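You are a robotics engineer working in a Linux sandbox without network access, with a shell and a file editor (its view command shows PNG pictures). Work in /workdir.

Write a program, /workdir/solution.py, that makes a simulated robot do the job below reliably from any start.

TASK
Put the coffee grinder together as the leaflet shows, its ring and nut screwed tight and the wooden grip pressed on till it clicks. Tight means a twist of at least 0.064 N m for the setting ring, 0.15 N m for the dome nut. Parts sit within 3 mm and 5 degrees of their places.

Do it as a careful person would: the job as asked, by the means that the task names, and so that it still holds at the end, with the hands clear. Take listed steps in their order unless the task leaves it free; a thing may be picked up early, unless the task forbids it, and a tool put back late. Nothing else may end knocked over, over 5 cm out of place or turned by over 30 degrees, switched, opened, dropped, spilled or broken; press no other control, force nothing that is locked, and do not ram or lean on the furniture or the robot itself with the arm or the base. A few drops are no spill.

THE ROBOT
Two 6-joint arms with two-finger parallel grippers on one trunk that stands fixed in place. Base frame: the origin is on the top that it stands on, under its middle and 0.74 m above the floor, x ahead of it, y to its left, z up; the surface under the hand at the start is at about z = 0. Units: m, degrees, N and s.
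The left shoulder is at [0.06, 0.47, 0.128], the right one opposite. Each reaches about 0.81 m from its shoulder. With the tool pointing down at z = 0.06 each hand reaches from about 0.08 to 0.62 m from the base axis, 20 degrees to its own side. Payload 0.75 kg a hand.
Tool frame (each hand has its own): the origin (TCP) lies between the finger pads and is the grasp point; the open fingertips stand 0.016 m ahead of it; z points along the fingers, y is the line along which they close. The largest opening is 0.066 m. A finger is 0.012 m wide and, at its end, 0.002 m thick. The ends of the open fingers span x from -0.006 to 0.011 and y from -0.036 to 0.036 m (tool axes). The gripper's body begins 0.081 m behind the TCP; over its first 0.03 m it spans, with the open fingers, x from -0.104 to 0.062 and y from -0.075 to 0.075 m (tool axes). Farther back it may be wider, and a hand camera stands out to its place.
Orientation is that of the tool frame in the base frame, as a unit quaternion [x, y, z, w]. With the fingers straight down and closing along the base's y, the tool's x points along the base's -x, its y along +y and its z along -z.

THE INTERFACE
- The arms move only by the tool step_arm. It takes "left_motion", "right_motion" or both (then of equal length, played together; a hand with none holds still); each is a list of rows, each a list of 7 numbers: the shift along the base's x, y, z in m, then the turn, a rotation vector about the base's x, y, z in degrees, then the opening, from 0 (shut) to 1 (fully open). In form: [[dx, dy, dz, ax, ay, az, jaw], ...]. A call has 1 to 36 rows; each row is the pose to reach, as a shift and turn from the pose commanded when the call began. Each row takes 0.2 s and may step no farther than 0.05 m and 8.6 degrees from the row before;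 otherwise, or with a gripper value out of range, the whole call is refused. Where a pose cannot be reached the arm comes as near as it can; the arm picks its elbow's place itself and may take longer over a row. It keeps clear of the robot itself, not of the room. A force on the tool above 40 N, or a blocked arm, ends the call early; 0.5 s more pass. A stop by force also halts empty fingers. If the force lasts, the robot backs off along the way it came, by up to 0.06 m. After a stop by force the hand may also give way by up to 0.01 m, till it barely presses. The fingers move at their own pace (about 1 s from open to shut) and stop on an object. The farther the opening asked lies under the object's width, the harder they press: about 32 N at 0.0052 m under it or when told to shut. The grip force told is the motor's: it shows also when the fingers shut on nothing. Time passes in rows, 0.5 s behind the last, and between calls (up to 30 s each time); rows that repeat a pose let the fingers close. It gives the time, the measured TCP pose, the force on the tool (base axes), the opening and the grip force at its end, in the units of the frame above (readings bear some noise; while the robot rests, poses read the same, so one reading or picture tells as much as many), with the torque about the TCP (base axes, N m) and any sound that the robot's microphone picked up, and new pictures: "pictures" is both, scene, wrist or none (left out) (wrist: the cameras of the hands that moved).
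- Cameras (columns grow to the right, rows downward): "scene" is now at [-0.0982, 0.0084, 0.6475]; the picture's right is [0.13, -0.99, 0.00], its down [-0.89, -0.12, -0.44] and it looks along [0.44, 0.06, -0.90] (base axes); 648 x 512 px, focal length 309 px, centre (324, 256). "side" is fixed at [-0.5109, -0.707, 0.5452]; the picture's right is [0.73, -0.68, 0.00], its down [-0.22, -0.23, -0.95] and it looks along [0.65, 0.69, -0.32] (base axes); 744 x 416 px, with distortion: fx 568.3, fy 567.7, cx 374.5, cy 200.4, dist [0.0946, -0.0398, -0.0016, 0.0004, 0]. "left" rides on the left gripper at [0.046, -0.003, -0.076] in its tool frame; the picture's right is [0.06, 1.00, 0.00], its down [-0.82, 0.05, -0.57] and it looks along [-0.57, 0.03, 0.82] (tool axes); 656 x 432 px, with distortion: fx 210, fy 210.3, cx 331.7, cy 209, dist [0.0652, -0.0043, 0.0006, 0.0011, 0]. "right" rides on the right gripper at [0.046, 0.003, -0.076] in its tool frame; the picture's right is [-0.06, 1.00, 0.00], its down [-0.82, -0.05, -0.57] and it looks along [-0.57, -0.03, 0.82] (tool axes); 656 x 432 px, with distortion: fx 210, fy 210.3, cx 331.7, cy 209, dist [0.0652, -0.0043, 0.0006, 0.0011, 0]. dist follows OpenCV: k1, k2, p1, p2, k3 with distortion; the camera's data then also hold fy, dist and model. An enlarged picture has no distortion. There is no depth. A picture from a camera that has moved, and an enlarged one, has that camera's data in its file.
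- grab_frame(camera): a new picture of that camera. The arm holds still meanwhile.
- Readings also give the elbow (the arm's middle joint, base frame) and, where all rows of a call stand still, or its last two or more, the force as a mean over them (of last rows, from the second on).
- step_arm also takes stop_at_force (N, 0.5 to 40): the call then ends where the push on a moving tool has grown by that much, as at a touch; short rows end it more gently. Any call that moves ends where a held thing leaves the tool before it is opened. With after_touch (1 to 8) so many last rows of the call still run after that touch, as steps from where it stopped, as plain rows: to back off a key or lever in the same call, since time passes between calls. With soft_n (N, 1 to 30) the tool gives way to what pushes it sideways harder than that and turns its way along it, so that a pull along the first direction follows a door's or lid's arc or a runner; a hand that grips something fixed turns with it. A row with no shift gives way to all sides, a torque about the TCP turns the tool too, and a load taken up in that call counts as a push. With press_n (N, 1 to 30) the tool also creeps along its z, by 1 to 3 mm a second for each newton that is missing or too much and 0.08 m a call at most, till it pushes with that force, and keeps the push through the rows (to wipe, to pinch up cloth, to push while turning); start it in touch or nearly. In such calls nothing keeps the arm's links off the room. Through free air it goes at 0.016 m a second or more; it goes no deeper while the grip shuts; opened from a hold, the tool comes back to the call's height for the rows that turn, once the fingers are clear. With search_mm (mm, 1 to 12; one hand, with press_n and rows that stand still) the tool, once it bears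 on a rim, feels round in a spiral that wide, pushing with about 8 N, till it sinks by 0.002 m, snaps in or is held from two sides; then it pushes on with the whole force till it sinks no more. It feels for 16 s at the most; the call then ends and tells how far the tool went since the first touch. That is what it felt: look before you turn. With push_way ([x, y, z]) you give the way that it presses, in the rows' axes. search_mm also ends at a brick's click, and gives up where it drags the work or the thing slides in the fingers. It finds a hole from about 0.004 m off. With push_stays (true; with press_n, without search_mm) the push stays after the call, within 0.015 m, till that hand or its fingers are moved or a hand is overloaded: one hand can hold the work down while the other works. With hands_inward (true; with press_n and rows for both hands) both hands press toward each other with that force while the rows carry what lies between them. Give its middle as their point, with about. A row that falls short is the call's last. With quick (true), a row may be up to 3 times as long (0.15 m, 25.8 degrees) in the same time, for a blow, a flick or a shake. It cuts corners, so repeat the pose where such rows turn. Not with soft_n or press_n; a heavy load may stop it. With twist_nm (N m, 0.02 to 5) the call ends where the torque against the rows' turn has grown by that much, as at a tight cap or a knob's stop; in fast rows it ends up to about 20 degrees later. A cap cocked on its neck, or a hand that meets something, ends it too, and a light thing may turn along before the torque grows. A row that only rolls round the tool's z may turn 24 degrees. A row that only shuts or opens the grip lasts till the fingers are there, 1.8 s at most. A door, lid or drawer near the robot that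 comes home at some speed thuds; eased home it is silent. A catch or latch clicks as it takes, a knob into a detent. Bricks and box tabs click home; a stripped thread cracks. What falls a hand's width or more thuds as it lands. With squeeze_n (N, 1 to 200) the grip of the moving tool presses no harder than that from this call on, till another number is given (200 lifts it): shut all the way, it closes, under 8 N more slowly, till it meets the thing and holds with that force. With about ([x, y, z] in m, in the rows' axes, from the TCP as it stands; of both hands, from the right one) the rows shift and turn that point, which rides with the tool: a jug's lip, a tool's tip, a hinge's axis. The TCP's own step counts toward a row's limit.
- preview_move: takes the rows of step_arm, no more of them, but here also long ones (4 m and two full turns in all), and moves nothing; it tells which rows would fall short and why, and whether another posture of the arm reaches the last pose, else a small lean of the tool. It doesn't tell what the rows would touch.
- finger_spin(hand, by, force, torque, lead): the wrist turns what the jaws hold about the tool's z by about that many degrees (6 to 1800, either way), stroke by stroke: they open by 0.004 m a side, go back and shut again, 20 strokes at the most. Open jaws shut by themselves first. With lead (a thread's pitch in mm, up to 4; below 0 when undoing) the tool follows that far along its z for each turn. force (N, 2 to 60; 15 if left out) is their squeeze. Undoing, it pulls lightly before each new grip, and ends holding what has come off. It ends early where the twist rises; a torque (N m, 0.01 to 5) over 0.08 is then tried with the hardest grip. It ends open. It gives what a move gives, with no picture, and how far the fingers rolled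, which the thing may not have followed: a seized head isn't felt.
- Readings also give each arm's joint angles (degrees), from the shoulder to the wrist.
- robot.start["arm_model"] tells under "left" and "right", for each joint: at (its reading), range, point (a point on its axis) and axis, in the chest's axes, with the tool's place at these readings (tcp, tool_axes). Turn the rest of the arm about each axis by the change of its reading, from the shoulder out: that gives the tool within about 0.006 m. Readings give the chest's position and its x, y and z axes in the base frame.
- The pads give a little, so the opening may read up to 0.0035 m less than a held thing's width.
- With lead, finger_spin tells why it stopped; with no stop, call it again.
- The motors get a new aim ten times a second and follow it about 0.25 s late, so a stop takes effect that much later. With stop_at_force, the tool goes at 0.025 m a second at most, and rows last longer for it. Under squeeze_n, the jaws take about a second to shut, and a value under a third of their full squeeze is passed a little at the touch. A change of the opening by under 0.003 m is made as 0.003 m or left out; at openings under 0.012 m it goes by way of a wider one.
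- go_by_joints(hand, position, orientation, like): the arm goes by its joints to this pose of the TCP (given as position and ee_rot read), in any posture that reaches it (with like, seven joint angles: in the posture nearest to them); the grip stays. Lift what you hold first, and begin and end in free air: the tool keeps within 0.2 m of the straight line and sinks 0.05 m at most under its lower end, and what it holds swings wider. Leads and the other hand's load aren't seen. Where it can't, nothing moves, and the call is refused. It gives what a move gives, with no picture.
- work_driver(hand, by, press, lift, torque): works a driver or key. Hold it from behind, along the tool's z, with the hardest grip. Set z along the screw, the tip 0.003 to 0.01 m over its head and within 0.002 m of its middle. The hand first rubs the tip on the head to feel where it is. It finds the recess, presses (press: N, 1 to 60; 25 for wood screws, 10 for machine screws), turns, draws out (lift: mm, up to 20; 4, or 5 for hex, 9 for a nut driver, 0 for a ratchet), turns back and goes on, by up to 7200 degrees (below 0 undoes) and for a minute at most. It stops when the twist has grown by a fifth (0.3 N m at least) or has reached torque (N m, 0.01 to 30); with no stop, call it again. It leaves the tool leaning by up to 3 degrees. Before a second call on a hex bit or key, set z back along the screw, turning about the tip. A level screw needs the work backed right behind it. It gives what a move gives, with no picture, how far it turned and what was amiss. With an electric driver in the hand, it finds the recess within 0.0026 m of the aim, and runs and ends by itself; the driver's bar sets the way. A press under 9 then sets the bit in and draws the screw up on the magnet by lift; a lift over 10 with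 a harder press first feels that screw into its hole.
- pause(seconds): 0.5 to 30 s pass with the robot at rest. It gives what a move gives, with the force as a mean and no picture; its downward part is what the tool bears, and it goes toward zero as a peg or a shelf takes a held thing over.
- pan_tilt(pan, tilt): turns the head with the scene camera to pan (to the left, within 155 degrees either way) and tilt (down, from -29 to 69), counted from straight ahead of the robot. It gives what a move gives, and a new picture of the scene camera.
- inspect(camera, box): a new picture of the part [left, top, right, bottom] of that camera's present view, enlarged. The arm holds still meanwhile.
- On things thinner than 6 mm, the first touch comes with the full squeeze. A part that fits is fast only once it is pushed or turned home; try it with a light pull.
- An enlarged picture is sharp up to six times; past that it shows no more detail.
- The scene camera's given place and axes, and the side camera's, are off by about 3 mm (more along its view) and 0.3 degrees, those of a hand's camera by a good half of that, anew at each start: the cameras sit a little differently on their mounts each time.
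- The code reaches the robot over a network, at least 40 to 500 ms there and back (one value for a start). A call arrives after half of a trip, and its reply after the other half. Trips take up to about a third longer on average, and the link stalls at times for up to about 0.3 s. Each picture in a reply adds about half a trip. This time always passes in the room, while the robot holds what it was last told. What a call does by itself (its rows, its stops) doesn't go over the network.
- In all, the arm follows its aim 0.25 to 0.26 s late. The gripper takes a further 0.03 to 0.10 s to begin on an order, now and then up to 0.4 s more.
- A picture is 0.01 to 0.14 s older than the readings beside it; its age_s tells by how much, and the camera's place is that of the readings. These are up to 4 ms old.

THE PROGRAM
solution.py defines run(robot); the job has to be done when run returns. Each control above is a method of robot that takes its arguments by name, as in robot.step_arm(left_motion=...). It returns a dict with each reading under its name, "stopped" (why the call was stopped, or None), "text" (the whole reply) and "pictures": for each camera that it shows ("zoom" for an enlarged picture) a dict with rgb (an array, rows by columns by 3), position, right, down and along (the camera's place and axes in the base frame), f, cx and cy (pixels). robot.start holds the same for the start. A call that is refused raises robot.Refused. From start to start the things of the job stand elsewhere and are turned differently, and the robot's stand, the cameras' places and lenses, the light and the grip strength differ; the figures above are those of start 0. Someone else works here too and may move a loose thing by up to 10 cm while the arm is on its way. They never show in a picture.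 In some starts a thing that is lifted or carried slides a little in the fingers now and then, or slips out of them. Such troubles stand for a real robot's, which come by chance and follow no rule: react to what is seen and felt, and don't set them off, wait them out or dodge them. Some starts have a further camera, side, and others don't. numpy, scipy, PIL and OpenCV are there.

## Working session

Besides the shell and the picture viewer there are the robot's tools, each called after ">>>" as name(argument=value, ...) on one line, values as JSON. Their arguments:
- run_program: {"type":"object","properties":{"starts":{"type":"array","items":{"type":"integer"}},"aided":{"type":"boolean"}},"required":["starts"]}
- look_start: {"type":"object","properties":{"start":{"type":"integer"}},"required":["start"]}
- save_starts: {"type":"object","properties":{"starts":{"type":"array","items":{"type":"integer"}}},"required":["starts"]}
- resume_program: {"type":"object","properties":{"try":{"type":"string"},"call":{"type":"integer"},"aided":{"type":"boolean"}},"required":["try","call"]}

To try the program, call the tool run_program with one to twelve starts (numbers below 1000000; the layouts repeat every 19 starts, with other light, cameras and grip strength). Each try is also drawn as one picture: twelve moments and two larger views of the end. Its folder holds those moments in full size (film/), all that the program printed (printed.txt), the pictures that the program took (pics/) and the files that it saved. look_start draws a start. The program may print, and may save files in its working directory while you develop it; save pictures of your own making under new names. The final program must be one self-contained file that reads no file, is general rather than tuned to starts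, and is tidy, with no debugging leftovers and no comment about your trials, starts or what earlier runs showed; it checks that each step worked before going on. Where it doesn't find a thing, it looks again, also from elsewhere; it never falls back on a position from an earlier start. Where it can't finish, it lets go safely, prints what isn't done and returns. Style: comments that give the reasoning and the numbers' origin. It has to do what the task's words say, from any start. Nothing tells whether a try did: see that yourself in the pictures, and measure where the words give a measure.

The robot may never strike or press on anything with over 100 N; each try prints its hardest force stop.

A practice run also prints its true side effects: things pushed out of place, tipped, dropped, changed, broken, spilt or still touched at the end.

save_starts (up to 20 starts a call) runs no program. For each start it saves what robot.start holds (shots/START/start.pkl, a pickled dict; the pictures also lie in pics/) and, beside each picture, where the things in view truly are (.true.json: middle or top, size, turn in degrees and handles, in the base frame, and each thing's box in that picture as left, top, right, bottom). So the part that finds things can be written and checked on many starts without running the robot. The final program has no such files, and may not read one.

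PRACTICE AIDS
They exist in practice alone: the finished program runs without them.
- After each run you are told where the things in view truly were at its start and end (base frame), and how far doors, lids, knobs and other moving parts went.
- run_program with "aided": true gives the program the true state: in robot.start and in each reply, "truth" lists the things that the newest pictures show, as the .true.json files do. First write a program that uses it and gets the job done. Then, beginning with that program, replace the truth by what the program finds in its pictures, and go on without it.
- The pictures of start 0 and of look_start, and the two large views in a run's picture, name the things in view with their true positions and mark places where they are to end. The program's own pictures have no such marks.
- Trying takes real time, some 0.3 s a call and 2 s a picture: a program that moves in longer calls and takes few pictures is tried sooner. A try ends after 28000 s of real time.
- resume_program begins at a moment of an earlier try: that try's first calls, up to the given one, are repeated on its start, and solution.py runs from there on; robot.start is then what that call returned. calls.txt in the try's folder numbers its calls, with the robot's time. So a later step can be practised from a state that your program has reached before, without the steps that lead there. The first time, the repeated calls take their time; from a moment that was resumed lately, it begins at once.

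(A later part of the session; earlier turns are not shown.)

```bash
cd /workdir; grep -n "def see_crank" -A40 dev/src/80_steps.py; grep -n "    def fit" -A75 dev/src/*.py | head -150
```

```text
234:def see_crank(cell, arm):
235-    """The crank may swing round with the shaft. Till the nut is tight it may also droop by 13 degrees."""
236-    yaw = yaw_of(cell.belief.values[CRANK])
237-    play = 0.25 if NUT in cell.mounted() and cell.belief.values[NUT][2, 3] < NUT.seat - 0.005 else 1
238-    near, far = [(0, 8), (13, 8), (6, 8)], [(0, 30), (13, 30), (6, 90)]
239-    for least, guesses in ((0.6, near), (0.5, near + far), (0.42, near)):  # it is dark, and so may be what lies behind it
240-        for droop, swing in guesses:
241-            droop = rad(droop * play)
242-            cell.belief.put(CRANK, pose(UP * (CRANK.seat + 0.009 * droop), rz(yaw) @ ry(droop)),  # it tips over the spacer's rim
243-                            spread([0.7, 0.7, play], [2 * play, 2.5 * play, swing], rz(yaw)))
244-            if cell.look(arm, CRANK, least):
245-                if GRIP in cell.mounted():
246-                    cell.belief.put(GRIP, inv(cell.frame_of(BODY)) @ seat_of(cell, GRIP, 0), spread(1, 1))
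247-                return
248-    cell.belief.put(CRANK, pose(UP * CRANK.seat, rz(yaw)), spread(1, [2, 5, 30], rz(yaw)))
249-    raise Trouble('the crank is not seen on the shaft')
250-
251-
252-def put_nut_on(cell):
253-    leave_on(cell, put_on(cell, NUT, SHAFT), lean=1.5)
254-
255-
256-# Screwing
257-
258-STROKE = rad(140)  # the last joint rolls this far to either side
259-
260-
261-def nearest_arm(cell):
262-    return min(cell.arms, key=lambda arm: norm(arm.shoulder - cell.frame_of(BODY)[:3, 3]))
263-
264-
265-def on_axis(arm, point, roll):
266-    """The tool pointing down with its tips at a point and its last joint at the given angle. The axis
267-    of that joint passes a millimetre beside the point, so that the part lies well on the pads."""
268-    frame = pose(point + UP * GRIP_POINT[2], ry(np.pi))
269-    return frame @ pose(axes=rz(roll - arm.side * arm.joints_for(frame)[5])) @ pose((-MM, 0, 0))
270-
271-
272-def spin(cell, arm, part, height, roll, angle):
273-    """Takes the shaft, or the nut on it, at a height on that part, and turns it gently clockwise with all that it carries."""
274-    def aim(up, roll):
dev/src/60_cell.py:175:    def fit(self, arm, picture, part, least=0.45):
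dev/src/60_cell.py-176-        """Fits a part in a picture, as far from its expected pose as the doubt allows. Gives the share of
dev/src/60_cell.py-177-        its outline that was found and the fitted pose, and learns from the fit if the share is at least as given."""
dev/src/60_cell.py-178-        eye, joints = self.eye(arm, picture), self.joints_at(arm, picture)
dev/src/60_cell.py-179-
dev/src/60_cell.py-180-        def view(values):
dev/src/60_cell.py-181-            return inv(eye(values)) @ self.frame_of(part, values, joints)
dev/src/60_cell.py-182-
dev/src/60_cell.py-183-        expected, doubt = self.belief.expect(view)
dev/src/60_cell.py-184-        # At more pixels a millimetre than this it shows more than is known of the shape, such as the knurls.
dev/src/60_cell.py-185-        if picture.f[0] / norm(apply(expected, part.shape.middle)) > (3.5 if part in (NUT, RING) else 7) / MM:
dev/src/60_cell.py-186-            picture = picture.shrunk(2)
dev/src/60_cell.py-187-        slop = spread(0.03, 0.03) if self.carriers[part] is arm else spread(0.2, 0.1)
dev/src/60_cell.py-188-        doubt = doubt + slop
dev/src/60_cell.py-189-        others = self.in_front(part, eye(self.belief.values), joints)
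dev/src/60_cell.py-190-        ray, axis = unit(expected[:3, 3]), expected[:3, 2]
dev/src/60_cell.py-191-        depth = np.sqrt(ray @ doubt[:3, :3] @ ray)
dev/src/60_cell.py-192-        aside = np.sqrt(max(np.trace(doubt[:3, :3]) - depth ** 2, 0) / 2)
dev/src/60_cell.py-193-        turn = np.sqrt(axis @ doubt[3:, 3:] @ axis)
dev/src/60_cell.py-194-        tilt = np.sqrt(max(np.trace(doubt[3:, 3:]) - turn ** 2, 0) / 2)
dev/src/60_cell.py-195-        slack = np.clip(3 * (aside + max(tilt, turn * bool(part.repeats)) * part.shape.reach), 0.7 * MM, 1.2 * MM + 0.05 * part.shape.reach)
dev/src/60_cell.py-196-        starts = [expected]
dev/src/60_cell.py-197-        if aside > 0.4 * MM:
dev/src/60_cell.py-198-            depths = steps_within(2.5 * depth, 0.05 * norm(expected[:3, 3]))
dev/src/60_cell.py-199-            turns = steps_within(min(2.5 * turn, np.pi / part.repeats), min(rad(12), 3 * MM / norm(part.shape.size[:2] / 2))) if part.repeats else [0]
dev/src/60_cell.py-200-            guesses = [shifted(expected @ pose(axes=rz(angle)), ray * further) for further in depths for angle in turns]
dev/src/60_cell.py-201-            starts += [frame for _, frame in search(picture, part.shape, guesses, 3.5 * aside + MM, others)]
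dev/src/60_cell.py-202-        fits = []
dev/src/60_cell.py-203-        for start in starts:
dev/src/60_cell.py-204-            frame, score, told = refine([picture], part.shape, start, expected, doubt, others, slack)
dev/src/60_cell.py-205-            step = gap(expected, frame)
dev/src/60_cell.py-206-            surprise = step @ np.linalg.solve(doubt, step)
dev/src/60_cell.py-207-            fits.append((score - max(surprise - 12, 0) / 100, frame, told, np.linalg.solve(doubt, step), surprise))
dev/src/60_cell.py-208-        score, frame, told, pull, surprise = max(fits, key=lambda item: item[0])
dev/src/60_cell.py-209-        self.last_fit = (arm, picture, part, frame, expected, others, score, surprise, aside)
dev/src/60_cell.py-210-        if score >= least:
dev/src/60_cell.py-211-            self.belief.learn(view, frame, told, pull, slop)
dev/src/60_cell.py-212-        return score, eye(self.belief.values) @ frame
dev/src/60_cell.py-213-
dev/src/60_cell.py-214-    def look(self, arm, part, least=0.45):
dev/src/60_cell.py-215-        """Takes an enlarged picture of a part and fits it there. Tells whether it was seen."""
dev/src/60_cell.py-216-        _, doubt = self.belief.expect(lambda values: inv(self.eye(arm)(values)) @ self.frame_of(part, values))
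dev/src/60_cell.py-217-        picture = self.picture(arm, apply(self.frame_of(part), part.hull), 3 * np.sqrt(np.linalg.eigvalsh(doubt[:3, :3])[-1]) + 3 * MM)
dev/src/60_cell.py-218-        return picture is not None and self.fit(arm, picture, part, least)[0] >= least
dev/src/60_cell.py-219-
dev/src/60_cell.py-220-    def in_sight(self, arm, picture, part):
dev/src/60_cell.py-221-        """How many points of a part's outline a picture should show, and what share of the outline that is."""
dev/src/60_cell.py-222-        eye = self.eye(arm, picture)(self.belief.values)
dev/src/60_cell.py-223-        outline = Outline(picture, part.shape, inv(eye) @ self.frame_of(part), self.in_front(part, eye, None), most=10 ** 6)
dev/src/60_cell.py-224-        return len(outline.points), len(outline.points) / max(outline.whole, 1)
dev/src/60_cell.py-225-
dev/src/60_cell.py-226-    def learn_mount(self, arm):
dev/src/60_cell.py-227-        """The fingers show where a hand's camera sits."""
dev/src/60_cell.py-228-        shape = fingers(arm.width(), 45)
dev/src/60_cell.py-229-        picture = self.picture(arm, apply(arm.tool(), shape.corners[shape.corners[:, 2] > 0]), 0.012)
dev/src/60_cell.py-230-
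dev/src/60_cell.py-231-        def view(values):
dev/src/60_cell.py-232-            return inv(values[arm.name + ' camera'])
dev/src/60_cell.py-233-
dev/src/60_cell.py-234-        expected, doubt = self.belief.expect(view)
dev/src/60_cell.py-235-        starts = [expected] + [frame for _, frame in search(picture, shape, [expected], 6 * MM)]
dev/src/60_cell.py-236-        frame, score, told = max((refine([picture], shape, start, expected, doubt, slack=3 * MM) for start in starts), key=lambda fit: fit[1])
dev/src/60_cell.py-237-        self.last_fit = (arm, picture, Part('fingers', [slab(0, 1, 0, 1, 0, 1)], []), frame, expected, (), score, 0, 0)
dev/src/60_cell.py-238-        self.last_fit[2].shape = shape
dev/src/60_cell.py-239-        if score > 0.5:
dev/src/60_cell.py-240-            self.belief.learn(view, frame, told, np.linalg.solve(doubt, gap(expected, frame)), spread(0.2, 0.05))
dev/src/60_cell.py-241-
dev/src/60_cell.py-242-
dev/src/60_cell.py-243-def steps_within(limit, step):
dev/src/60_cell.py-244-    count = int(limit / step + 0.5)
dev/src/60_cell.py-245-    return np.arange(-count, count + 1) * step
```

```bash
cd /workdir; sed -n 1,235p dev/src/80_steps.py
```

```text
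# ---------------------------------------------------------------------------------------------
# The steps of the leaflet
# ---------------------------------------------------------------------------------------------

TAIL = 0.085  # from the crank's hub to its pin
# Where a part's aim lies at each try (mm, and degrees for a keyed part). The first two trust the pictures.
DITHER = [(0, 0, 0), (0, 0, 0), (1.5, 0, -1.5), (-0.8, 1.3, 1.5), (-0.8, -1.3, 3)]


def see_body(cell, arm):
    if not cell.look(arm, BODY) and not cell.look(None, BODY):
        cell.lose(BODY)
        raise Trouble('the body is not where it was')


def hold_fast(cell, arm):
    if not see_load(cell, arm):
        raise Trouble(f'the {arm.load} has turned in the fingers')


def put_drawer_in(cell):
    """The opening is only 1.4 mm wider than the drawer. So the drawer goes in askew, one corner
    first, is pushed against that side of the opening, and is straightened there."""
    if DRAWER in cell.mounted():
        return shut_drawer(cell)
    tell_front(cell)
    make_room(cell)
    arm, _ = fetch(cell, DRAWER, drawer_run(cell))
    back = pose((0, 0.0566, 0))

    def aim(out, up=0.0, aside=0.0, skew=0.0):
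        return drawer_at(cell, out, up) @ back @ pose((aside, 0, 0), rz(skew)) @ inv(back) @ inv(cell.belief.values[DRAWER])

    def standing_out():
        return (DRAWER.hold - apply(inv(drawer_at(cell, 0)) @ cell.frame_of(DRAWER), DRAWER.hold))[1]

    # The drawer's back is over the body's base plate from 98 mm out, and meets the opening at 86 mm.
    arm.travel(aim(0.105, 0.03))
    hold_fast(cell, arm)
    see_body(cell, arm)
    arm.line(aim(0.094, 0.008), speed=0.05)
    for side, further in ((1, 0), (-1, 0), (1, 1.5 * MM), (-1, 1.5 * MM)):
        hold_fast(cell, arm)
        skew, off = side * rad(8), side * (2.5 * MM + further)
        arm.line(aim(0.093, 0.5 * MM, -off, skew), speed=0.03, free=False)
        arm.settle(aim(0.093, 0.5 * MM, -off, skew), MM, (cell.belief.values[DRAWER] @ back)[:3, 3], 0.8 * MM, tries=3)
        for way in ((0.086, 0, -off, skew), (0.086, 0, off, skew), (0.084, 0, off, skew / 4), (0.078, 0, off / 2), (0.07, 0), (0.058, 0), (0.047, 0)):
            arm.line(aim(*way), speed=0.025, free=False)
            if standing_out() > way[0] + 0.006:
                break
        if standing_out() < 0.066:
            break
        arm.line(aim(0.094, 0.003), speed=0.03, free=False)
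        cell.belief.loosen(BODY, spread([1.5, 1.5, 0], [0, 0, 1.5]))
        see_body(cell, arm)
    else:
        raise Trouble('the drawer does not go into its opening')
    out = standing_out()
    cell.hand_over(DRAWER, BODY, spread(1, 1))
    cell.belief.put(DRAWER, inv(cell.frame_of(BODY)) @ drawer_at(cell, out), spread([0.6, 2, 1], [3, 0.5, 1]))
    arm.grip(WIDEST)
    arm.line(shifted(arm.tool(), UP * 0.035 - cell.frame_of(BODY)[:3, 1] * 0.03), speed=0.06)
    shut_drawer(cell)


def shut_drawer(cell):
    """Pushes on the knob with the fingertips nearly shut."""
    def standing_out():
        return -(inv(drawer_at(cell, 0)) @ cell.frame_of(DRAWER))[1, 3]

    options = []
    for arm, facing, lean in itertools.product(cell.arms, DRAWER.facings, rad(LEANS)):
        pusher = hand_at(np.array([0, -0.0625, 0.02]), facing, lean)
        frames = [drawer_at(cell, out, up) @ pusher for out, up in ((0, 0), (standing_out() + 0.01, 0), (standing_out() + 0.01, 0.03))]
        options.append((burden(cell, arm, frames, 0.005, (DRAWER,)) + abs(lean) + norm(gap(arm.tool(), frames[2])[3:]) / 2, arm, pusher))
    cost, arm, pusher = min(options, key=lambda option: option[0])
    if cost == np.inf:
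        raise Trouble('no hand can shut the drawer')
    make_way(cell, arm)
    arm.travel(drawer_at(cell, standing_out() + 0.012, 0.035) @ pusher, 0.005)
    arm.line(drawer_at(cell, standing_out() + 0.012) @ pusher, speed=0.06)
    for out in (0.025, 0.01, *np.arange(0.002, -0.012, -0.003)):
        if out < standing_out():
            arm.line(drawer_at(cell, out) @ pusher, speed=0.04, free=False)
            if arm.miss(drawer_at(cell, out) @ pusher) @ cell.frame_of(BODY)[:3, 1] < (-0.0035 if out < 0 else -0.008):
                break
    out = max(-(inv(drawer_at(cell, 0) @ pusher) @ arm.tool())[:3, 3] @ pusher[1, :3], 0)
    arm.line(drawer_at(cell, out + 0.012) @ pusher)
    arm.opening = WIDEST
    arm.line(drawer_at(cell, out + 0.04, 0.035) @ pusher)
    cell.belief.loosen(BODY, spread([1, 3, 0], [0, 0, 1.5], cell.frame_of(BODY)))
    cell.belief.put(DRAWER, inv(cell.frame_of(BODY)) @ drawer_at(cell, out), spread([0.6, 1.5, 0.3], 0.4))
    see_body(cell, arm)
    cell.look(arm, DRAWER)
    if standing_out() > 2.2 * MM:
        raise Trouble('the drawer is not shut')


def seat_of(cell, part, yaw, up=0.0):
    """A part's pose on its way down to its seat. Up high it is centred on the shaft's tip, since the
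    shaft may lean till the hopper holds it; lower down on the body's axis."""
    if part is GRIP:
        return pose(apply(cell.frame_of(CRANK), (TAIL, 0, 0.008)) + UP * up, rz(yaw))
    body = cell.frame_of(BODY)
    place = apply(body, (0, 0, part.seat + up))
    if SHAFT in cell.mounted():
        tip = apply(cell.frame_of(SHAFT), (0, 0, SHAFT.height))
        place[:2] += (tip - place)[:2] * np.clip((part.seat + up - HOPPER.seat) / 0.06, 0, 1)
    return pose(place, rz(yaw_of(cell.frame_of(SHAFT) if part is CRANK else body) + yaw))


def put_on(cell, part, mark=None, yaws=None, free=0.0, floor=-4 * MM, within=3 * MM):
    """Takes a part and lowers it onto its seat. The mark is the part by which it is aimed; it
    comes down by the height called free below the grinder's top before it can meet anything.
    Gives the arm, which still holds it."""
    clear = grinder_top(cell) - seat_of(cell, part, 0)[2, 3]
    goals = {yaw: [seat_of(cell, part, yaw, up) for up in (0, clear + 0.018)] for yaw in (part.yaws if yaws is None else yaws)}
    arm, yaw = fetch(cell, part, goals)
    play = {CRANK: rad(9), BURR: rad(2.5), HOPPER: rad(1.5)}.get(part, 0)

    def aim(up, stray=(0, 0, 0)):
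        stray = dither + stray
        return shifted(seat_of(cell, part, yaw + stray[2] * play, up), stray * [MM, MM, 0]) @ inv(cell.belief.values[part])

    def feel_around(up, radius):
        # The shaft swings between the pads instead of sliding that way, till its cone meets the ring
        # burr and levers the foot to the middle. For that the hand has to go four times as far.
        # The ring burr swings, too, when one of its lugs has caught on the body's top.
        across = unit(aim(0)[:3, 1] * (1, 1, 0))
        along = np.cross(UP, across) * {SHAFT: 4, BURR: 2}.get(part, 1)
        ring = [radius * (along * np.sin(angle) + across * np.cos(angle) + UP * np.sin(2 * angle) / 2) for angle in np.linspace(0, 2 * np.pi, 13)]
        arm.follow([arm.joints_for(aim(up, stray)) for stray in ring], free=False)

    # It first stops short of the axis, where the camera sees past the part.
    dither = np.zeros(3)
    hover = shifted(aim(clear + 0.016), -0.02 * aim(0)[:3, 0] * [1, 1, 0])
    arm.travel(hover if arm.reaches(hover) else aim(clear + 0.016))
    up = clear - free + 0.004
    for attempt, dither in enumerate(np.array(DITHER) * (0.4 if part is BURR else 1)):
        hold_fast(cell, arm)
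        see_body(cell, arm)
        if mark:
            see_crank(cell, arm) if mark is CRANK else cell.look(arm, mark)
        if part is SHAFT:  # the hand's camera looks along it and can't tell well how it hangs
            cell.look(None, SHAFT)
        if not attempt and free:
            arm.line(aim(clear + 0.008))
        arm.line(aim(up), speed=0.05, free=not attempt)
        arm.settle(aim(up), 0.7 * MM, cell.belief.values[part][:3, 3], tries=4)
        up = lower(cell, arm, aim, floor)
        for radius in (1.6, 2.6):
            if up > within:
                feel_around(up - 3 * MM, radius)
                up = lower(cell, arm, aim, floor)
        hold_fast(cell, arm)
        up = (cell.frame_of(part) - seat_of(cell, part, yaw))[2, 3]
        if up < within:
            return arm
        up = max(up + 0.006, (clear - free + 0.004) * (part in (BURR, SHAFT)))  # these two have to come right out
        arm.line(aim(up), speed=0.03, free=False)
        cell.belief.loosen(BODY, spread([0.5, 0.5, 0], [0, 0, 0.5]))
        if SHAFT in cell.mounted():
            cell.belief.loosen(SHAFT, spread(0, [0.3, 0.3, 10] if HOPPER in cell.mounted() else [1.5, 1.5, 10]))
    raise Trouble(f'the {part} does not go down onto its seat')


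def leave_on(cell, arm, shift=0.6, lean=0.6):
    """Lets a part go on its seat, which centres it to within so many mm and degrees, and sees that it stays."""
    part = arm.load
    let_go(cell, arm, BODY, max(grinder_top(cell), cell.frame_of(part)[2, 3] + part.height) + 0.012)
    seat = seat_of(cell, GRIP, 0, MM) if part is GRIP else cell.frame_of(BODY) @ pose(UP * part.seat, rz(yaw_of(cell.belief.values[part])))
    cell.belief.put(part, inv(cell.frame_of(BODY)) @ seat, spread([shift, shift, 0.7], [lean, lean, 3]))
    if not cell.look(arm, part, least=0.35) and not cell.look(None, part, least=0.35):
        cell.lose(part)
        raise Trouble(f'the {part} is not on its seat')


def put_burr_in(cell):
    leave_on(cell, put_on(cell, BURR, free=0.009, within=4.5 * MM))  # the fingertips may meet the top first


def put_shaft_in(cell):
    leave_on(cell, put_on(cell, SHAFT, BURR, rad(ALL_ROUND), free=0.019), lean=1.5)


def put_spring_on(cell):
    leave_on(cell, put_on(cell, SPRING, SHAFT), shift=1, lean=1.5)


def put_hopper_on(cell):
    leave_on(cell, put_on(cell, HOPPER, SHAFT, free=0.03), shift=0.4, lean=0.3)
    cell.belief.put(SHAFT, pose(UP * SHAFT.seat, rz(yaw_of(cell.belief.values[SHAFT]))), spread(0.4, [0.25, 0.25, 15]))


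def put_ring_on(cell):
    leave_on(cell, put_on(cell, RING, SHAFT))


def put_washer_on(cell):
    leave_on(cell, put_on(cell, WASHER, SHAFT))


def put_spacer_on(cell):
    leave_on(cell, put_on(cell, SPACER, SHAFT))


def put_crank_on(cell):
    """The crank has to point where the other hand can hold it for the nut. If none of the square's
    four ways does, the shaft is turned first."""
    def choices(turn):
        cranks = {yaw: seat_of(cell, CRANK, yaw - turn) for yaw in SHAFT.yaws}
        goals = {yaw: [crank, shifted(crank, UP * 0.035)] for yaw, crank in cranks.items() if stays_in_reach(cell, crank)}
        return [yaw for yaw, goal in goals.items() if any(burden(cell, arm, [each @ grasp for each in goal], CRANK.width + LOOSE, (CRANK,)) < 1.5
                                                          for (_, _, grasp), arm in itertools.product(grasps(CRANK), cell.arms))]

    arm = nearest_arm(cell)
    for _ in range(3):
        make_way(cell, arm)
        arm.travel(on_axis(arm, apply(cell.frame_of(SHAFT), (0, 0, SHAFT.height + 0.012)), 0) @ pose((-0.025, 0, 0)), WIDEST)
        cell.belief.loosen(SHAFT, spread(0, [0, 0, 30]))
        see_body(cell, arm)
        cell.look(arm, SHAFT)
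        yaws = choices(0)
        if yaws:
            arm = put_on(cell, CRANK, SHAFT, yaws, floor=-1 * MM)
            let_go(cell, arm, BODY, grinder_top(cell) + 0.02)
            return see_crank(cell, arm)
        turn = max(rad([45, 30, 60, 15, 75]), key=lambda turn: len(choices(turn)))
        flats = wrap(yaw_of(on_axis(arm, cell.frame_of(SHAFT)[:3, 3], 0)) - yaw_of(cell.frame_of(SHAFT)), np.pi / 2)
        spin(cell, arm, SHAFT, 0.118, flats, turn)
    raise Trouble('there is no way to put the crank on')


def see_crank(cell, arm):
    """The crank may swing round with the shaft. Till the nut is tight it may also droop by 13 degrees."""
```

```bash
cd /workdir; cat dev/src/90_run.py; ls -d tries/039* 2>/dev/null || ls | head -30
```

```text
# ---------------------------------------------------------------------------------------------
# The whole job
# ---------------------------------------------------------------------------------------------

def back_off(cell):
    """After trouble: lets go of the grinder, lifts any load clear of it and takes the hands out of the way."""
    for arm in sorted(cell.arms, key=lambda arm: lean_of(arm.tool()), reverse=True):
        arm.resume()
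        if arm.load is BODY:
            cell.hand_over(BODY, None, spread(3, 3))
        with contextlib.suppress(Trouble):
            if arm.load:
                lift_clear(cell, arm)
            elif arm.room([arm.joints()])[0] < 0.01:
                arm.grip(max(arm.opening, arm.width() + LOOSE))
                arm.line(backed(arm.tool(), 0.04), speed=0.06)
    make_way(cell)


def put_down(cell, but=None):
    """Empties the hands, standing each part on its foot if the grasp allows."""
    for arm in cell.arms:
        part = arm.load
        if part and part is not but:
            back, spots = inv(cell.belief.values[part]), free_spots(cell, part)[:200:2]
            socket = [apply(cell.frame_of(BOARD), ON_BOARD[SHAFT])] if BOARD in cell.things() else []
            goals = (goal for tilt in part.tilts for spot in (socket if part is SHAFT and not tilt else spots)
                     for goal in on_table(part, spot, YAWS, tilt).values() if is_handy(goal[0] @ back))
            goal = next((goal for goal in goals if burden(cell, arm, [each @ back for each in goal], arm.width() + LOOSE, (part,)) < 2), None)
            if goal is None:
                raise Trouble(f'there is no place to put the {part} down')
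            set_down(cell, arm, shifted(goal[0], -UP * 0.002))


def stand_up(cell):
    """Brings what has fallen over back onto its foot. The shaft is taken as it lies."""
    for part, _ in itertools.product(cell.things(), range(4)):
        if part is not SHAFT and not is_upright(cell.frame_of(part)):
            turn_up(cell, part)


def attempt(cell, step, part=None):
    """Does a step, unless its part is on already. After trouble it sorts things out and begins anew."""
    troubles = []
    while True:
        try:
            if troubles:
                back_off(cell)
                survey(cell)
                put_down(cell, but=SHAFT if len(troubles) < 3 else None)  # the shaft is safer in the hand
                stand_up(cell)
            return None if part in cell.mounted() else step(cell)
        except Trouble as trouble:
            print(f'Trouble: {trouble}.')
            troubles.append(str(trouble))
            if troubles.count(troubles[-1]) > trouble.patience or len(troubles) > 11:
                raise


def run(robot):
    cell, left_to_do = Cell(robot), list(STEPS)
    try:
        for arm in cell.arms:
            cell.learn_mount(arm)
        attempt(cell, survey)
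        while left_to_do:
            attempt(cell, *left_to_do[0][1:])
            del left_to_do[0]
        print('The grinder is put together.')
    except (Trouble, robot.Refused):
        for tidy in (back_off, put_down, make_way):
            with contextlib.suppress(Trouble, robot.Refused):
                tidy(cell)
        print('Not done:', ', '.join(step[0] for step in left_to_do))
dev
pics
runs
shots
solution.py
start0
```

```bash
cd /workdir; ls runs | tail -14; for d in runs/039*; do echo "== $d"; cat $d/printed.txt; tail -1 $d/calls.txt | cut -c1-100; done; ls runs/039*203*; ls runs/039*203*/pics | tail -60 | head -60
```

```text
038_start200
038_start201
039_start192
039_start198
039_start202
039_start203
039_start204
039_start205
039_start206
039_start207
039_start208
039_start209
039_start210
039_start211
== runs/039_start192
Trouble: the copper hopper is not where it was.
The grinder is put together.
722 1460.0 s inspect
== runs/039_start198
The grinder is put together.
656 1318.7 s inspect
== runs/039_start202
The grinder is put together.
691 1317.9 s inspect
== runs/039_start203
Trouble: the wooden grip is not on its seat.
Trouble: the wooden grip cannot be found.
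Trouble: the wooden grip cannot be found.
Not done: wooden grip on, wooden grip pressed, last check
1061 2146.3 s step_arm
== runs/039_start204
Trouble: the crank has swung round.
The grinder is put together.
687 1269.8 s inspect
== runs/039_start205
The grinder is put together.
707 1406.8 s inspect
== runs/039_start206
Trouble: the grinder body is not where it was.
The grinder is put together.
686 1337.2 s inspect
== runs/039_start207
Trouble: the grounds drawer is not where it was.
The grinder is put together.
785 1589.0 s inspect
== runs/039_start208
Trouble: the left hand cannot go straight there.
The grinder is put together.
725 1331.6 s inspect
== runs/039_start209
The grinder is put together.
695 1445.7 s inspect
== runs/039_start210
The grinder is put together.
744 1374.9 s inspect
== runs/039_start211
The grinder is put together.
760 1498.5 s inspect
calls.txt
film
film.png
pics
printed.txt
solution.py
963_zoom.json
963_zoom.png
964_zoom.json
964_zoom.png
966_left.json
966_left.png
967_zoom.json
967_zoom.png
968_zoom.json
968_zoom.png
969_zoom.json
969_zoom.png
970_zoom.json
970_zoom.png
971_zoom.json
971_zoom.png
972_zoom.json
972_zoom.png
973_zoom.json
973_zoom.png
977_right.json
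977_right.png
978_zoom.json
978_zoom.png
979_zoom.json
979_zoom.png
980_zoom.json
980_zoom.png
981_zoom.json
981_zoom.png
982_zoom.json
982_zoom.png
983_zoom.json
983_zoom.png
984_zoom.json
984_zoom.png
985_zoom.json
985_zoom.png
986_zoom.json
986_zoom.png
987_zoom.json
987_zoom.png
991_left.json
991_left.png
992_zoom.json
992_zoom.png
993_zoom.json
993_zoom.png
994_zoom.json
994_zoom.png
995_zoom.json
995_zoom.png
996_zoom.json
996_zoom.png
997_zoom.json
997_zoom.png
998_zoom.json
998_zoom.png
999_zoom.json
999_zoom.png
```

```bash
cd /workdir; grep -n "^def lower" -A45 dev/src/70_hands.py; grep -n "^def let_go" -A30 dev/src/70_hands.py;  grep -n "^def see_load" -A40 dev/src/70_hands.py; grep -n "^GRIP\b" -B2 -A12 dev/src/30_parts.py; grep -n "^CRANK\b" -B2 -A12 dev/src/30_parts.py
```

```text
195:def lower(cell, arm, aim, floor):
196-    """Lowers the load in short strides till it bears on something. The arm is soft, so a stride
197-    presses with a few newtons only; in free air it trails by up to 4 mm and reads up to 4 N.
198-    aim(up) is the tool's pose with the load that high over its place. Gives the height reached."""
199-    def height():
200-        return (arm.tool() @ cell.belief.values[arm.load] - aim(0) @ cell.belief.values[arm.load])[2, 3]
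201-
202-    up = height()
203-    while up > floor:
204-        up = max(up - 0.005, floor)
205-        arm.line(aim(up), speed=0.03, free=False)
206-        if height() - up > 0.005 or height() - up > 0.002 and arm.bears() > 6.5:
207-            break
208-    return height()
209-
210-
211-def let_go(cell, arm, carrier, clear):
212-    """Opens the fingers and lifts their tips to a height."""
213-    part = arm.load
214-    cell.hand_over(part, carrier, spread([0.7, 0.7, 1], 1.5))
215-    arm.grip(arm.width() + LOOSE)
216-    if not is_upright(cell.frame_of(part)):
217-        arm.line(backed(arm.tool(), 0.025), speed=0.05)
218-    arm.line(shifted(arm.tool(), UP * max(clear - apply(arm.tool(), GRIP_POINT)[2], 0.02)), speed=0.07)
219-
220-
221-def footprint(blocks, frame=np.eye(4)):
222-    """Blocks as upright rods that fill them: x, y, the top's height and the radius."""
223-    rods = []
224-    for x, y, z, a, b, h, r in blocks:
225-        grid = [np.linspace(r - half, half - r, int((half - r) / 0.008) + 1 + (half > r)) for half in (a, b)]
226-        rods += [(x + u, y + v, z + h, r) for u, v in itertools.product(*grid)]
227-    rods = np.array(rods)
228-    return np.column_stack([apply(frame, rods[:, :3]), rods[:, 3]])
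229-
230-
231-def footprints(cell):
232-    """Those of all that stands on the table, with the robot and the clutter under the key None."""
233-    loose = [part for part in cell.things() if cell.carriers[part] is None]
234-    return {None: footprint(np.r_[ROBOT_BLOCKS, cell.clutter])} | {part: footprint(part.blocks, cell.frame_of(part)) for part in loose}
235-
236-
237-def free_spots(cell, part, bodies=()):
238-    """Places on the table with room around the part, clear of the grinder's poses, the handiest first."""
239-    rods = np.concatenate([rods for thing, rods in footprints(cell).items() if thing is not part])
240-    radius = norm(((part.hull - part.shape.middle) @ cell.frame_of(part)[:3, :3].T)[:, :2], axis=1).max()
211:def let_go(cell, arm, carrier, clear):
212-    """Opens the fingers and lifts their tips to a height."""
213-    part = arm.load
214-    cell.hand_over(part, carrier, spread([0.7, 0.7, 1], 1.5))
215-    arm.grip(arm.width() + LOOSE)
216-    if not is_upright(cell.frame_of(part)):
217-        arm.line(backed(arm.tool(), 0.025), speed=0.05)
218-    arm.line(shifted(arm.tool(), UP * max(clear - apply(arm.tool(), GRIP_POINT)[2], 0.02)), speed=0.07)
219-
220-
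221-def footprint(blocks, frame=np.eye(4)):
222-    """Blocks as upright rods that fill them: x, y, the top's height and the radius."""
223-    rods = []
224-    for x, y, z, a, b, h, r in blocks:
225-        grid = [np.linspace(r - half, half - r, int((half - r) / 0.008) + 1 + (half > r)) for half in (a, b)]
226-        rods += [(x + u, y + v, z + h, r) for u, v in itertools.product(*grid)]
227-    rods = np.array(rods)
228-    return np.column_stack([apply(frame, rods[:, :3]), rods[:, 3]])
229-
230-
231-def footprints(cell):
232-    """Those of all that stands on the table, with the robot and the clutter under the key None."""
233-    loose = [part for part in cell.things() if cell.carriers[part] is None]
234-    return {None: footprint(np.r_[ROBOT_BLOCKS, cell.clutter])} | {part: footprint(part.blocks, cell.frame_of(part)) for part in loose}
235-
236-
237-def free_spots(cell, part, bodies=()):
238-    """Places on the table with room around the part, clear of the grinder's poses, the handiest first."""
239-    rods = np.concatenate([rods for thing, rods in footprints(cell).items() if thing is not part])
240-    radius = norm(((part.hull - part.shape.middle) @ cell.frame_of(part)[:3, :3].T)[:, :2], axis=1).max()
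241-    spots = []
144:def see_load(cell, arm):
145-    """Sees how the part lies in the hand. It may have slid, swung between the pads and rolled about its own axis.
146-    Tells whether it was seen, and lies nearly enough as it did to go on."""
147-    def loosen(shift, turn):
148-        cell.belief.loosen(part, spread([shift, 0.2, shift], turn) + spread(0, [0, 0, 4], frame), apply(inv(frame), GRIP_POINT))
149-
150-    def swung(angle):
151-        return pose(GRIP_POINT, ry(angle)) @ pose(-GRIP_POINT) @ frame
152-
153-    def merit(angle):
154-        with cell.supposing(part, swung(angle)):
155-            return cell.fit(arm, picture, part, np.inf)[0] - 0.1 * bool(angle)
156-
157-    part, frame = arm.load, cell.belief.values[arm.load]
158-    loosen(1.3, [0.7, 2.5, 1.5])
159-    if cell.look(arm, part, least=max(part.shows - 0.05, 0.4)):
160-        return True
161-    loosen(3, [1, 7, 6])
162-    picture, least = cell.picture(arm, apply(cell.frame_of(part), part.hull), 0.02), max(part.shows - 0.15, 0.36)
163-    if picture is None:
164-        return False
165-    share, angle = max((merit(angle), angle) for angle in rad(np.arange(-60, 61, 12)))
166-    if share >= least:
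167-        cell.belief.values[part] = swung(angle)
168-        cell.fit(arm, picture, part, least)
169-    return share >= least and abs(angle) < rad(30)
170-
171-
172-def lift_clear(cell, arm):
173-    """Lifts the load off any peg, socket or shaft that it is on."""
174-    frame = cell.frame_of(arm.load)
175-    on_grinder = norm((frame - cell.frame_of(BODY))[:2, 3]) < 0.1 and frame[2, 3] > 0.05
176-    arm.line(shifted(arm.tool(), UP * max(grinder_top(cell) + 0.01 - frame[2, 3] if on_grinder else 0.032, 0)), speed=0.05, free=not on_grinder)
177-
178-
179-def take(cell, arm, part, grasp):
180-    """Takes a part and lifts it. One that has slid far meanwhile is put straight back."""
181-    close_on(cell, arm, part, *grasp)
182-    start, width = arm.tool(), arm.width()
183-    lift_clear(cell, arm)
184-    if arm.width() < width - 3 * MM or not see_load(cell, arm):
127-NUT = Part('dome nut', [lathe([(0, 9), (3.3, 9), (3.3, 0), (12.75, 0), (12.75, 11.5), (10.9, 11.5), (9.6, 15.9), (5, 18), (0, 19)], n=32)],
128-           [post(13, 0, 19)], (0, 0, 4), 25.5, seat=183.7, tilts=(90, 125, 155, 175), foot=((0, 0, 7), 25.5, ALL_ROUND), shows=0.57)
129:GRIP = Part('wooden grip', [lathe([(0, 17), (4, 17), (4, 0), (8.95, 0), (8.2, 10.8), (12.8, 15.8), (14.9, 18.9), (15.15, 27.1), (14.4, 28.8), (8, 35), (0, 36)], n=32)],
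130-            [post(9, 0, 12), post(15.5, 12, 36)], (0, 0, 20), 30.2, seat=177.3, tilts=(73, 88, 135, 177), foot=((0, 0, 25), 30.2, ALL_ROUND))
131-BOARD = Part('parts board', board_solids(), [block(-55, 55, -110, 110, 0, 8), post(15, 8, 29, 25, 80), post(4.5, 8, 24, -30, 80), post(8, 8, 18, -30, 20),
132-                                             post(4.5, 8, 28, -30, 20), block(10, 40, -7, 1, 8, 16), block(10, 40, -84, -76, 8, 16)], repeats=1)
133-PARTS = [BODY, DRAWER, BURR, SHAFT, SPRING, HOPPER, RING, WASHER, SPACER, CRANK, NUT, GRIP]
134-
135-
136-def finger_section(z, opening):
137-    """A finger's cross section (mm, tool frame). It is a wedge, and its inner face falls back behind the tip."""
138-    back = 16 - z
139-    inner, outer = opening / MM / 2 + 0.1 * back, opening / MM / 2 + min(0.62 + 0.48 * back, 34)
140-    x0, x1 = -1.5 - 0.36 * back, 8.6 + 0.19 * back + 0.5 * max(back - 60, 0)
141-    return np.array([(x0, inner, z), (x1, inner, z), (x1, outer, z), (x0, outer, z)])
123-SPACER = Part('spacer', [lathe([(6.3, 0), (8.95, 0), (8.95, 12.5), (8.55, 12.9), (6.3, 12.9), (5.5, 12.1), (5.5, 0.8), (6.3, 0)], n=32)],
124-              [post(9, 0, 13)], (0, 0, 4.5), 18, seat=156.2, tilts=(90,))
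125:CRANK = Part('crank', crank_solids(), [post(12, 0, 8), block(0, 85, -5.5, 5.5, 0, 8), post(11, 0, 8, x=85), post(3.5, 8, 25, x=85)],
126-             (40, 0, 3), 11, (0, 180), repeats=1, seat=169.3, tilts=(90, -90, 116, -116))
127-NUT = Part('dome nut', [lathe([(0, 9), (3.3, 9), (3.3, 0), (12.75, 0), (12.75, 11.5), (10.9, 11.5), (9.6, 15.9), (5, 18), (0, 19)], n=32)],
128-           [post(13, 0, 19)], (0, 0, 4), 25.5, seat=183.7, tilts=(90, 125, 155, 175), foot=((0, 0, 7), 25.5, ALL_ROUND), shows=0.57)
129-GRIP = Part('wooden grip', [lathe([(0, 17), (4, 17), (4, 0), (8.95, 0), (8.2, 10.8), (12.8, 15.8), (14.9, 18.9), (15.15, 27.1), (14.4, 28.8), (8, 35), (0, 36)], n=32)],
130-            [post(9, 0, 12), post(15.5, 12, 36)], (0, 0, 20), 30.2, seat=177.3, tilts=(73, 88, 135, 177), foot=((0, 0, 25), 30.2, ALL_ROUND))
131-BOARD = Part('parts board', board_solids(), [block(-55, 55, -110, 110, 0, 8), post(15, 8, 29, 25, 80), post(4.5, 8, 24, -30, 80), post(8, 8, 18, -30, 20),
132-                                             post(4.5, 8, 28, -30, 20), block(10, 40, -7, 1, 8, 16), block(10, 40, -84, -76, 8, 16)], repeats=1)
133-PARTS = [BODY, DRAWER, BURR, SHAFT, SPRING, HOPPER, RING, WASHER, SPACER, CRANK, NUT, GRIP]
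134-
135-
136-def finger_section(z, opening):
137-    """A finger's cross section (mm, tool frame). It is a wedge, and its inner face falls back behind the tip."""
```

```bash
cd /workdir; awk '$1>=640 && $1<=760' runs/039_start203/calls.txt | cut -c1-110 | awk '{printf "%s | ", $0; if (NR%4==0) print ""}' | head -50; head -3 runs/039_start203/calls.txt; cat dev/mos.py | head -30
```

```text
640 1258.4 s inspect | 641 1258.8 s inspect | 642 1260.1 s inspect | 643 1261.8 s inspect | 
644 1263.5 s inspect | 645 1263.9 s inspect | 646 1265.6 s inspect | 647 1267.3 s inspect | 
648 1268.9 s inspect | 649 1270.5 s inspect | 650 1271.9 s inspect | 651 1273.4 s inspect | 
652 1279.9 s step_arm | 653 1282.5 s step_arm | 654 1282.8 s grab_frame | 655 1283.3 s inspect | 
656 1284.8 s inspect | 657 1286.3 s inspect | 658 1287.7 s inspect | 659 1289.1 s inspect | 
660 1290.4 s inspect | 661 1292.1 s inspect | 662 1295.9 s step_arm | 663 1296.2 s grab_frame | 
664 1296.6 s inspect | 665 1298.0 s inspect | 666 1299.5 s inspect | 667 1301.4 s inspect | 
668 1302.8 s inspect | 669 1304.5 s inspect | 670 1306.2 s inspect | 671 1307.9 s inspect | 
672 1309.8 s inspect | 673 1311.3 s inspect | 674 1316.1 s step_arm | 675 1316.4 s grab_frame | 
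676 1316.9 s inspect | 677 1318.8 s inspect | 678 1320.7 s inspect | 679 1322.4 s inspect | 
680 1324.1 s inspect | 681 1325.6 s inspect | 682 1327.3 s inspect | 683 1333.9 s step_arm | 
684 1335.0 s step_arm | 685 1343.7 s step_arm | 686 1344.0 s grab_frame | 687 1344.5 s inspect | 
688 1346.0 s inspect | 689 1347.5 s inspect | 690 1348.8 s inspect | 691 1350.4 s inspect | 
692 1352.0 s inspect | 693 1353.2 s inspect | 694 1354.8 s inspect | 695 1356.1 s inspect | 
696 1357.5 s inspect | 697 1367.8 s step_arm | 698 1372.8 s step_arm | 699 1373.9 s step_arm | 
700 1374.2 s grab_frame | 701 1374.7 s inspect | 702 1375.2 s inspect | 703 1376.7 s inspect | 
704 1378.3 s inspect | 705 1378.8 s inspect | 706 1380.4 s inspect | 707 1381.6 s inspect | 
708 1382.6 s inspect | 709 1383.7 s inspect | 710 1385.0 s inspect | 711 1390.8 s step_arm | 
712 1392.0 s step_arm | 713 1397.7 s step_arm | 714 1399.1 s step_arm | 715 1399.4 s grab_frame | 
716 1399.9 s inspect | 717 1401.0 s inspect | 718 1402.2 s inspect | 719 1403.3 s inspect | 
720 1404.3 s inspect | 721 1405.5 s inspect | 722 1406.6 s inspect | 723 1407.6 s inspect | 
724 1408.7 s inspect | 725 1409.8 s inspect | 726 1416.6 s step_arm | 727 1418.0 s step_arm | 
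728 1422.9 s step_arm | 729 1423.2 s grab_frame | 730 1423.7 s inspect | 731 1425.1 s inspect | 
732 1426.2 s inspect | 733 1427.5 s inspect | 734 1428.8 s inspect | 735 1429.9 s inspect | 
736 1431.1 s inspect | 737 1432.0 s inspect | 738 1433.1 s inspect | 739 1434.0 s inspect | 
740 1440.4 s step_arm | 741 1446.3 s step_arm | 742 1447.2 s step_arm | 743 1447.5 s grab_frame | 
744 1448.1 s inspect | 745 1449.6 s inspect | 746 1450.2 s inspect | 747 1451.8 s inspect | 
748 1453.4 s inspect | 749 1453.9 s inspect | 750 1455.4 s inspect | 751 1457.0 s inspect | 
752 1458.3 s inspect | 753 1459.4 s inspect | 754 1466.0 s step_arm | 755 1467.0 s step_arm | 
756 1472.1 s step_arm | 757 1473.8 s step_arm | 758 1474.1 s grab_frame | 759 1474.5 s inspect | 
760 1475.0 s inspect | 1 0.2 s inspect
2 0.6 s inspect
3 1.7 s go_by_joints
import pickle, numpy as np, cv2, glob
KS = [38, 40, 43, 45, 47, 48, 50, 53, 54, 56]
def load(k):
    d = pickle.load(open(glob.glob(f'/workdir/runs/*_start{k}/mosaic.pkl')[-1], 'rb'))
    T = [cv2.imdecode(np.frombuffer(t['rgb'], np.uint8), 1) for t in d['tiles']]
    d['big'] = np.vstack([np.hstack(T[4 * j:4 * j + 4]) for j in range(4)])
    return d
if __name__ == '__main__':
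    from data import sheet
    d = load(38); print(d['big'].shape, [(t['f'], t['cx'], t['cy']) for t in d['tiles'][:2]], d['base']['f'], d['base']['cx'], d['base']['cy'])
    sheet([load(k)['big'] for k in (38, 43, 48, 50, 54, 56)], '/workdir/pics/a.png', 3, (648, 512), (38, 43, 48, 50, 54, 56))
```

```bash
cd /workdir; awk '$1>=555 && $1<=640' runs/039_start203/calls.txt | cut -c1-110 | awk '{printf "%s | ", $0; if (NR%5==0) print ""}' | head -50
```

```text
555 1075.6 s step_arm | 556 1076.8 s step_arm | 557 1077.9 s step_arm | 558 1079.1 s step_arm | 559 1080.3 s step_arm | 
560 1081.6 s step_arm | 561 1082.6 s go_by_joints | 562 1084.2 s step_arm | 563 1084.5 s inspect | 564 1086.5 s step_arm | 
565 1087.9 s step_arm | 566 1090.1 s step_arm | 567 1099.3 s step_arm | 568 1104.3 s step_arm | 569 1106.8 s step_arm | 
570 1113.7 s step_arm | 571 1118.1 s step_arm | 572 1133.1 s step_arm | 573 1135.5 s step_arm | 574 1135.8 s inspect | 
575 1137.8 s step_arm | 576 1138.1 s inspect | 577 1140.0 s step_arm | 578 1141.6 s step_arm | 579 1143.2 s step_arm | 
580 1144.8 s step_arm | 581 1146.3 s step_arm | 582 1147.9 s step_arm | 583 1150.1 s step_arm | 584 1150.4 s inspect | 
585 1155.8 s step_arm | 586 1157.8 s step_arm | 587 1158.0 s inspect | 588 1158.5 s inspect | 589 1159.0 s inspect | 
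590 1161.3 s step_arm | 591 1162.9 s step_arm | 592 1164.5 s step_arm | 593 1166.0 s step_arm | 594 1167.6 s step_arm | 
595 1169.2 s step_arm | 596 1170.8 s step_arm | 597 1172.3 s step_arm | 598 1174.0 s step_arm | 599 1175.5 s step_arm | 
600 1175.8 s inspect | 601 1176.3 s inspect | 602 1177.8 s step_arm | 603 1179.6 s step_arm | 604 1179.9 s inspect | 
605 1180.3 s inspect | 606 1187.5 s step_arm | 607 1191.2 s step_arm | 608 1192.5 s pan_tilt | 609 1192.9 s grab_frame | 
610 1193.4 s inspect | 611 1194.1 s inspect | 612 1194.7 s inspect | 613 1195.3 s inspect | 614 1195.8 s inspect | 
615 1197.3 s inspect | 616 1198.3 s inspect | 617 1199.8 s inspect | 618 1200.3 s inspect | 619 1201.9 s inspect | 
620 1203.2 s inspect | 621 1204.3 s inspect | 622 1204.9 s inspect | 623 1206.0 s inspect | 624 1207.4 s inspect | 
625 1214.5 s step_arm | 626 1217.7 s step_arm | 627 1218.0 s inspect | 628 1221.3 s step_arm | 629 1221.6 s inspect | 
630 1227.2 s step_arm | 631 1227.5 s inspect | 632 1227.9 s inspect | 633 1239.4 s step_arm | 634 1243.8 s step_arm | 
635 1248.8 s step_arm | 636 1251.6 s step_arm | 637 1251.8 s inspect | 638 1257.6 s step_arm | 639 1257.9 s grab_frame | 
640 1258.4 s inspect | 
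```

```bash
cd /workdir; python3 - <<'E'
import cv2, numpy as np
ims=[]
for n in (574,576,584,587,588,589,600,601,604):
    im=cv2.imread(f'runs/039_start203/pics/{n}_zoom.png')
    s=min(520/im.shape[1],420/im.shape[0]); im=cv2.resize(im,None,fx=s,fy=s,interpolation=cv2.INTER_AREA)
    c=np.zeros((420,520,3),np.uint8); c[:im.shape[0],:im.shape[1]]=im; cv2.putText(c,str(n),(5,20),0,0.7,(0,255,255),2); ims.append(c)
cv2.imwrite('pics/g203.png',np.vstack([np.hstack(ims[i:i+3]) for i in (0,3,6)]))
E
```

```text
[ WARN:0@0.008] global loadsave.cpp:275 findDecoder imread_('runs/039_start203/pics/574_zoom.png'): can't open/read file: check file path/integrity
Traceback (most recent call last):
  File "<stdin>", line 5, in <module>
AttributeError: 'NoneType' object has no attribute 'shape'
```

View /workdir/pics/g203.png

```text
The path /workdir/pics/g203.png does not exist. Please provide a valid path.
```

```bash
cd /workdir; ls runs/039_start203/pics | grep png | sort -n | awk -F_ '$1>=565 && $1<=612' | tr '\n' ' '
```

```text
570_zoom.png 579_zoom.png 589_zoom.png 598_zoom.png 
```

```bash
cd /workdir; ls runs/039_start203/pics | grep png | sort -n | awk -F_ '$1>=520 && $1<=660' | tr '\n' ' '; python3 - <<'E'
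import cv2, numpy as np, glob, os
ims=[]
fs=sorted(glob.glob('runs/039_start203/pics/*.png'), key=lambda f:int(os.path.basename(f).split('_')[0]))
fs=[f for f in fs if 555<=int(os.path.basename(f).split('_')[0])<=630][:9]
for f in fs:
    im=cv2.imread(f)
    s=min(520/im.shape[1],420/im.shape[0]); im=cv2.resize(im,None,fx=s,fy=s,interpolation=cv2.INTER_AREA)
    c=np.zeros((420,520,3),np.uint8); c[:im.shape[0],:im.shape[1]]=im; cv2.putText(c,os.path.basename(f),(5,20),0,0.7,(0,255,255),2); ims.append(c)
while len(ims)<9: ims.append(np.zeros((420,520,3),np.uint8))
cv2.imwrite('pics/g203.png',np.vstack([np.hstack(ims[i:i+3]) for i in (0,3,6)]))
E
```

```text
528_zoom.png 529_zoom.png 541_zoom.png 551_zoom.png 560_zoom.png 570_zoom.png 579_zoom.png 589_zoom.png 598_zoom.png 617_zoom.png 629_zoom.png 631_zoom.png 639_zoom.png 642_zoom.png 643_zoom.png 644_zoom.png 655_zoom.png 656_zoom.png 660_zoom.png 
```

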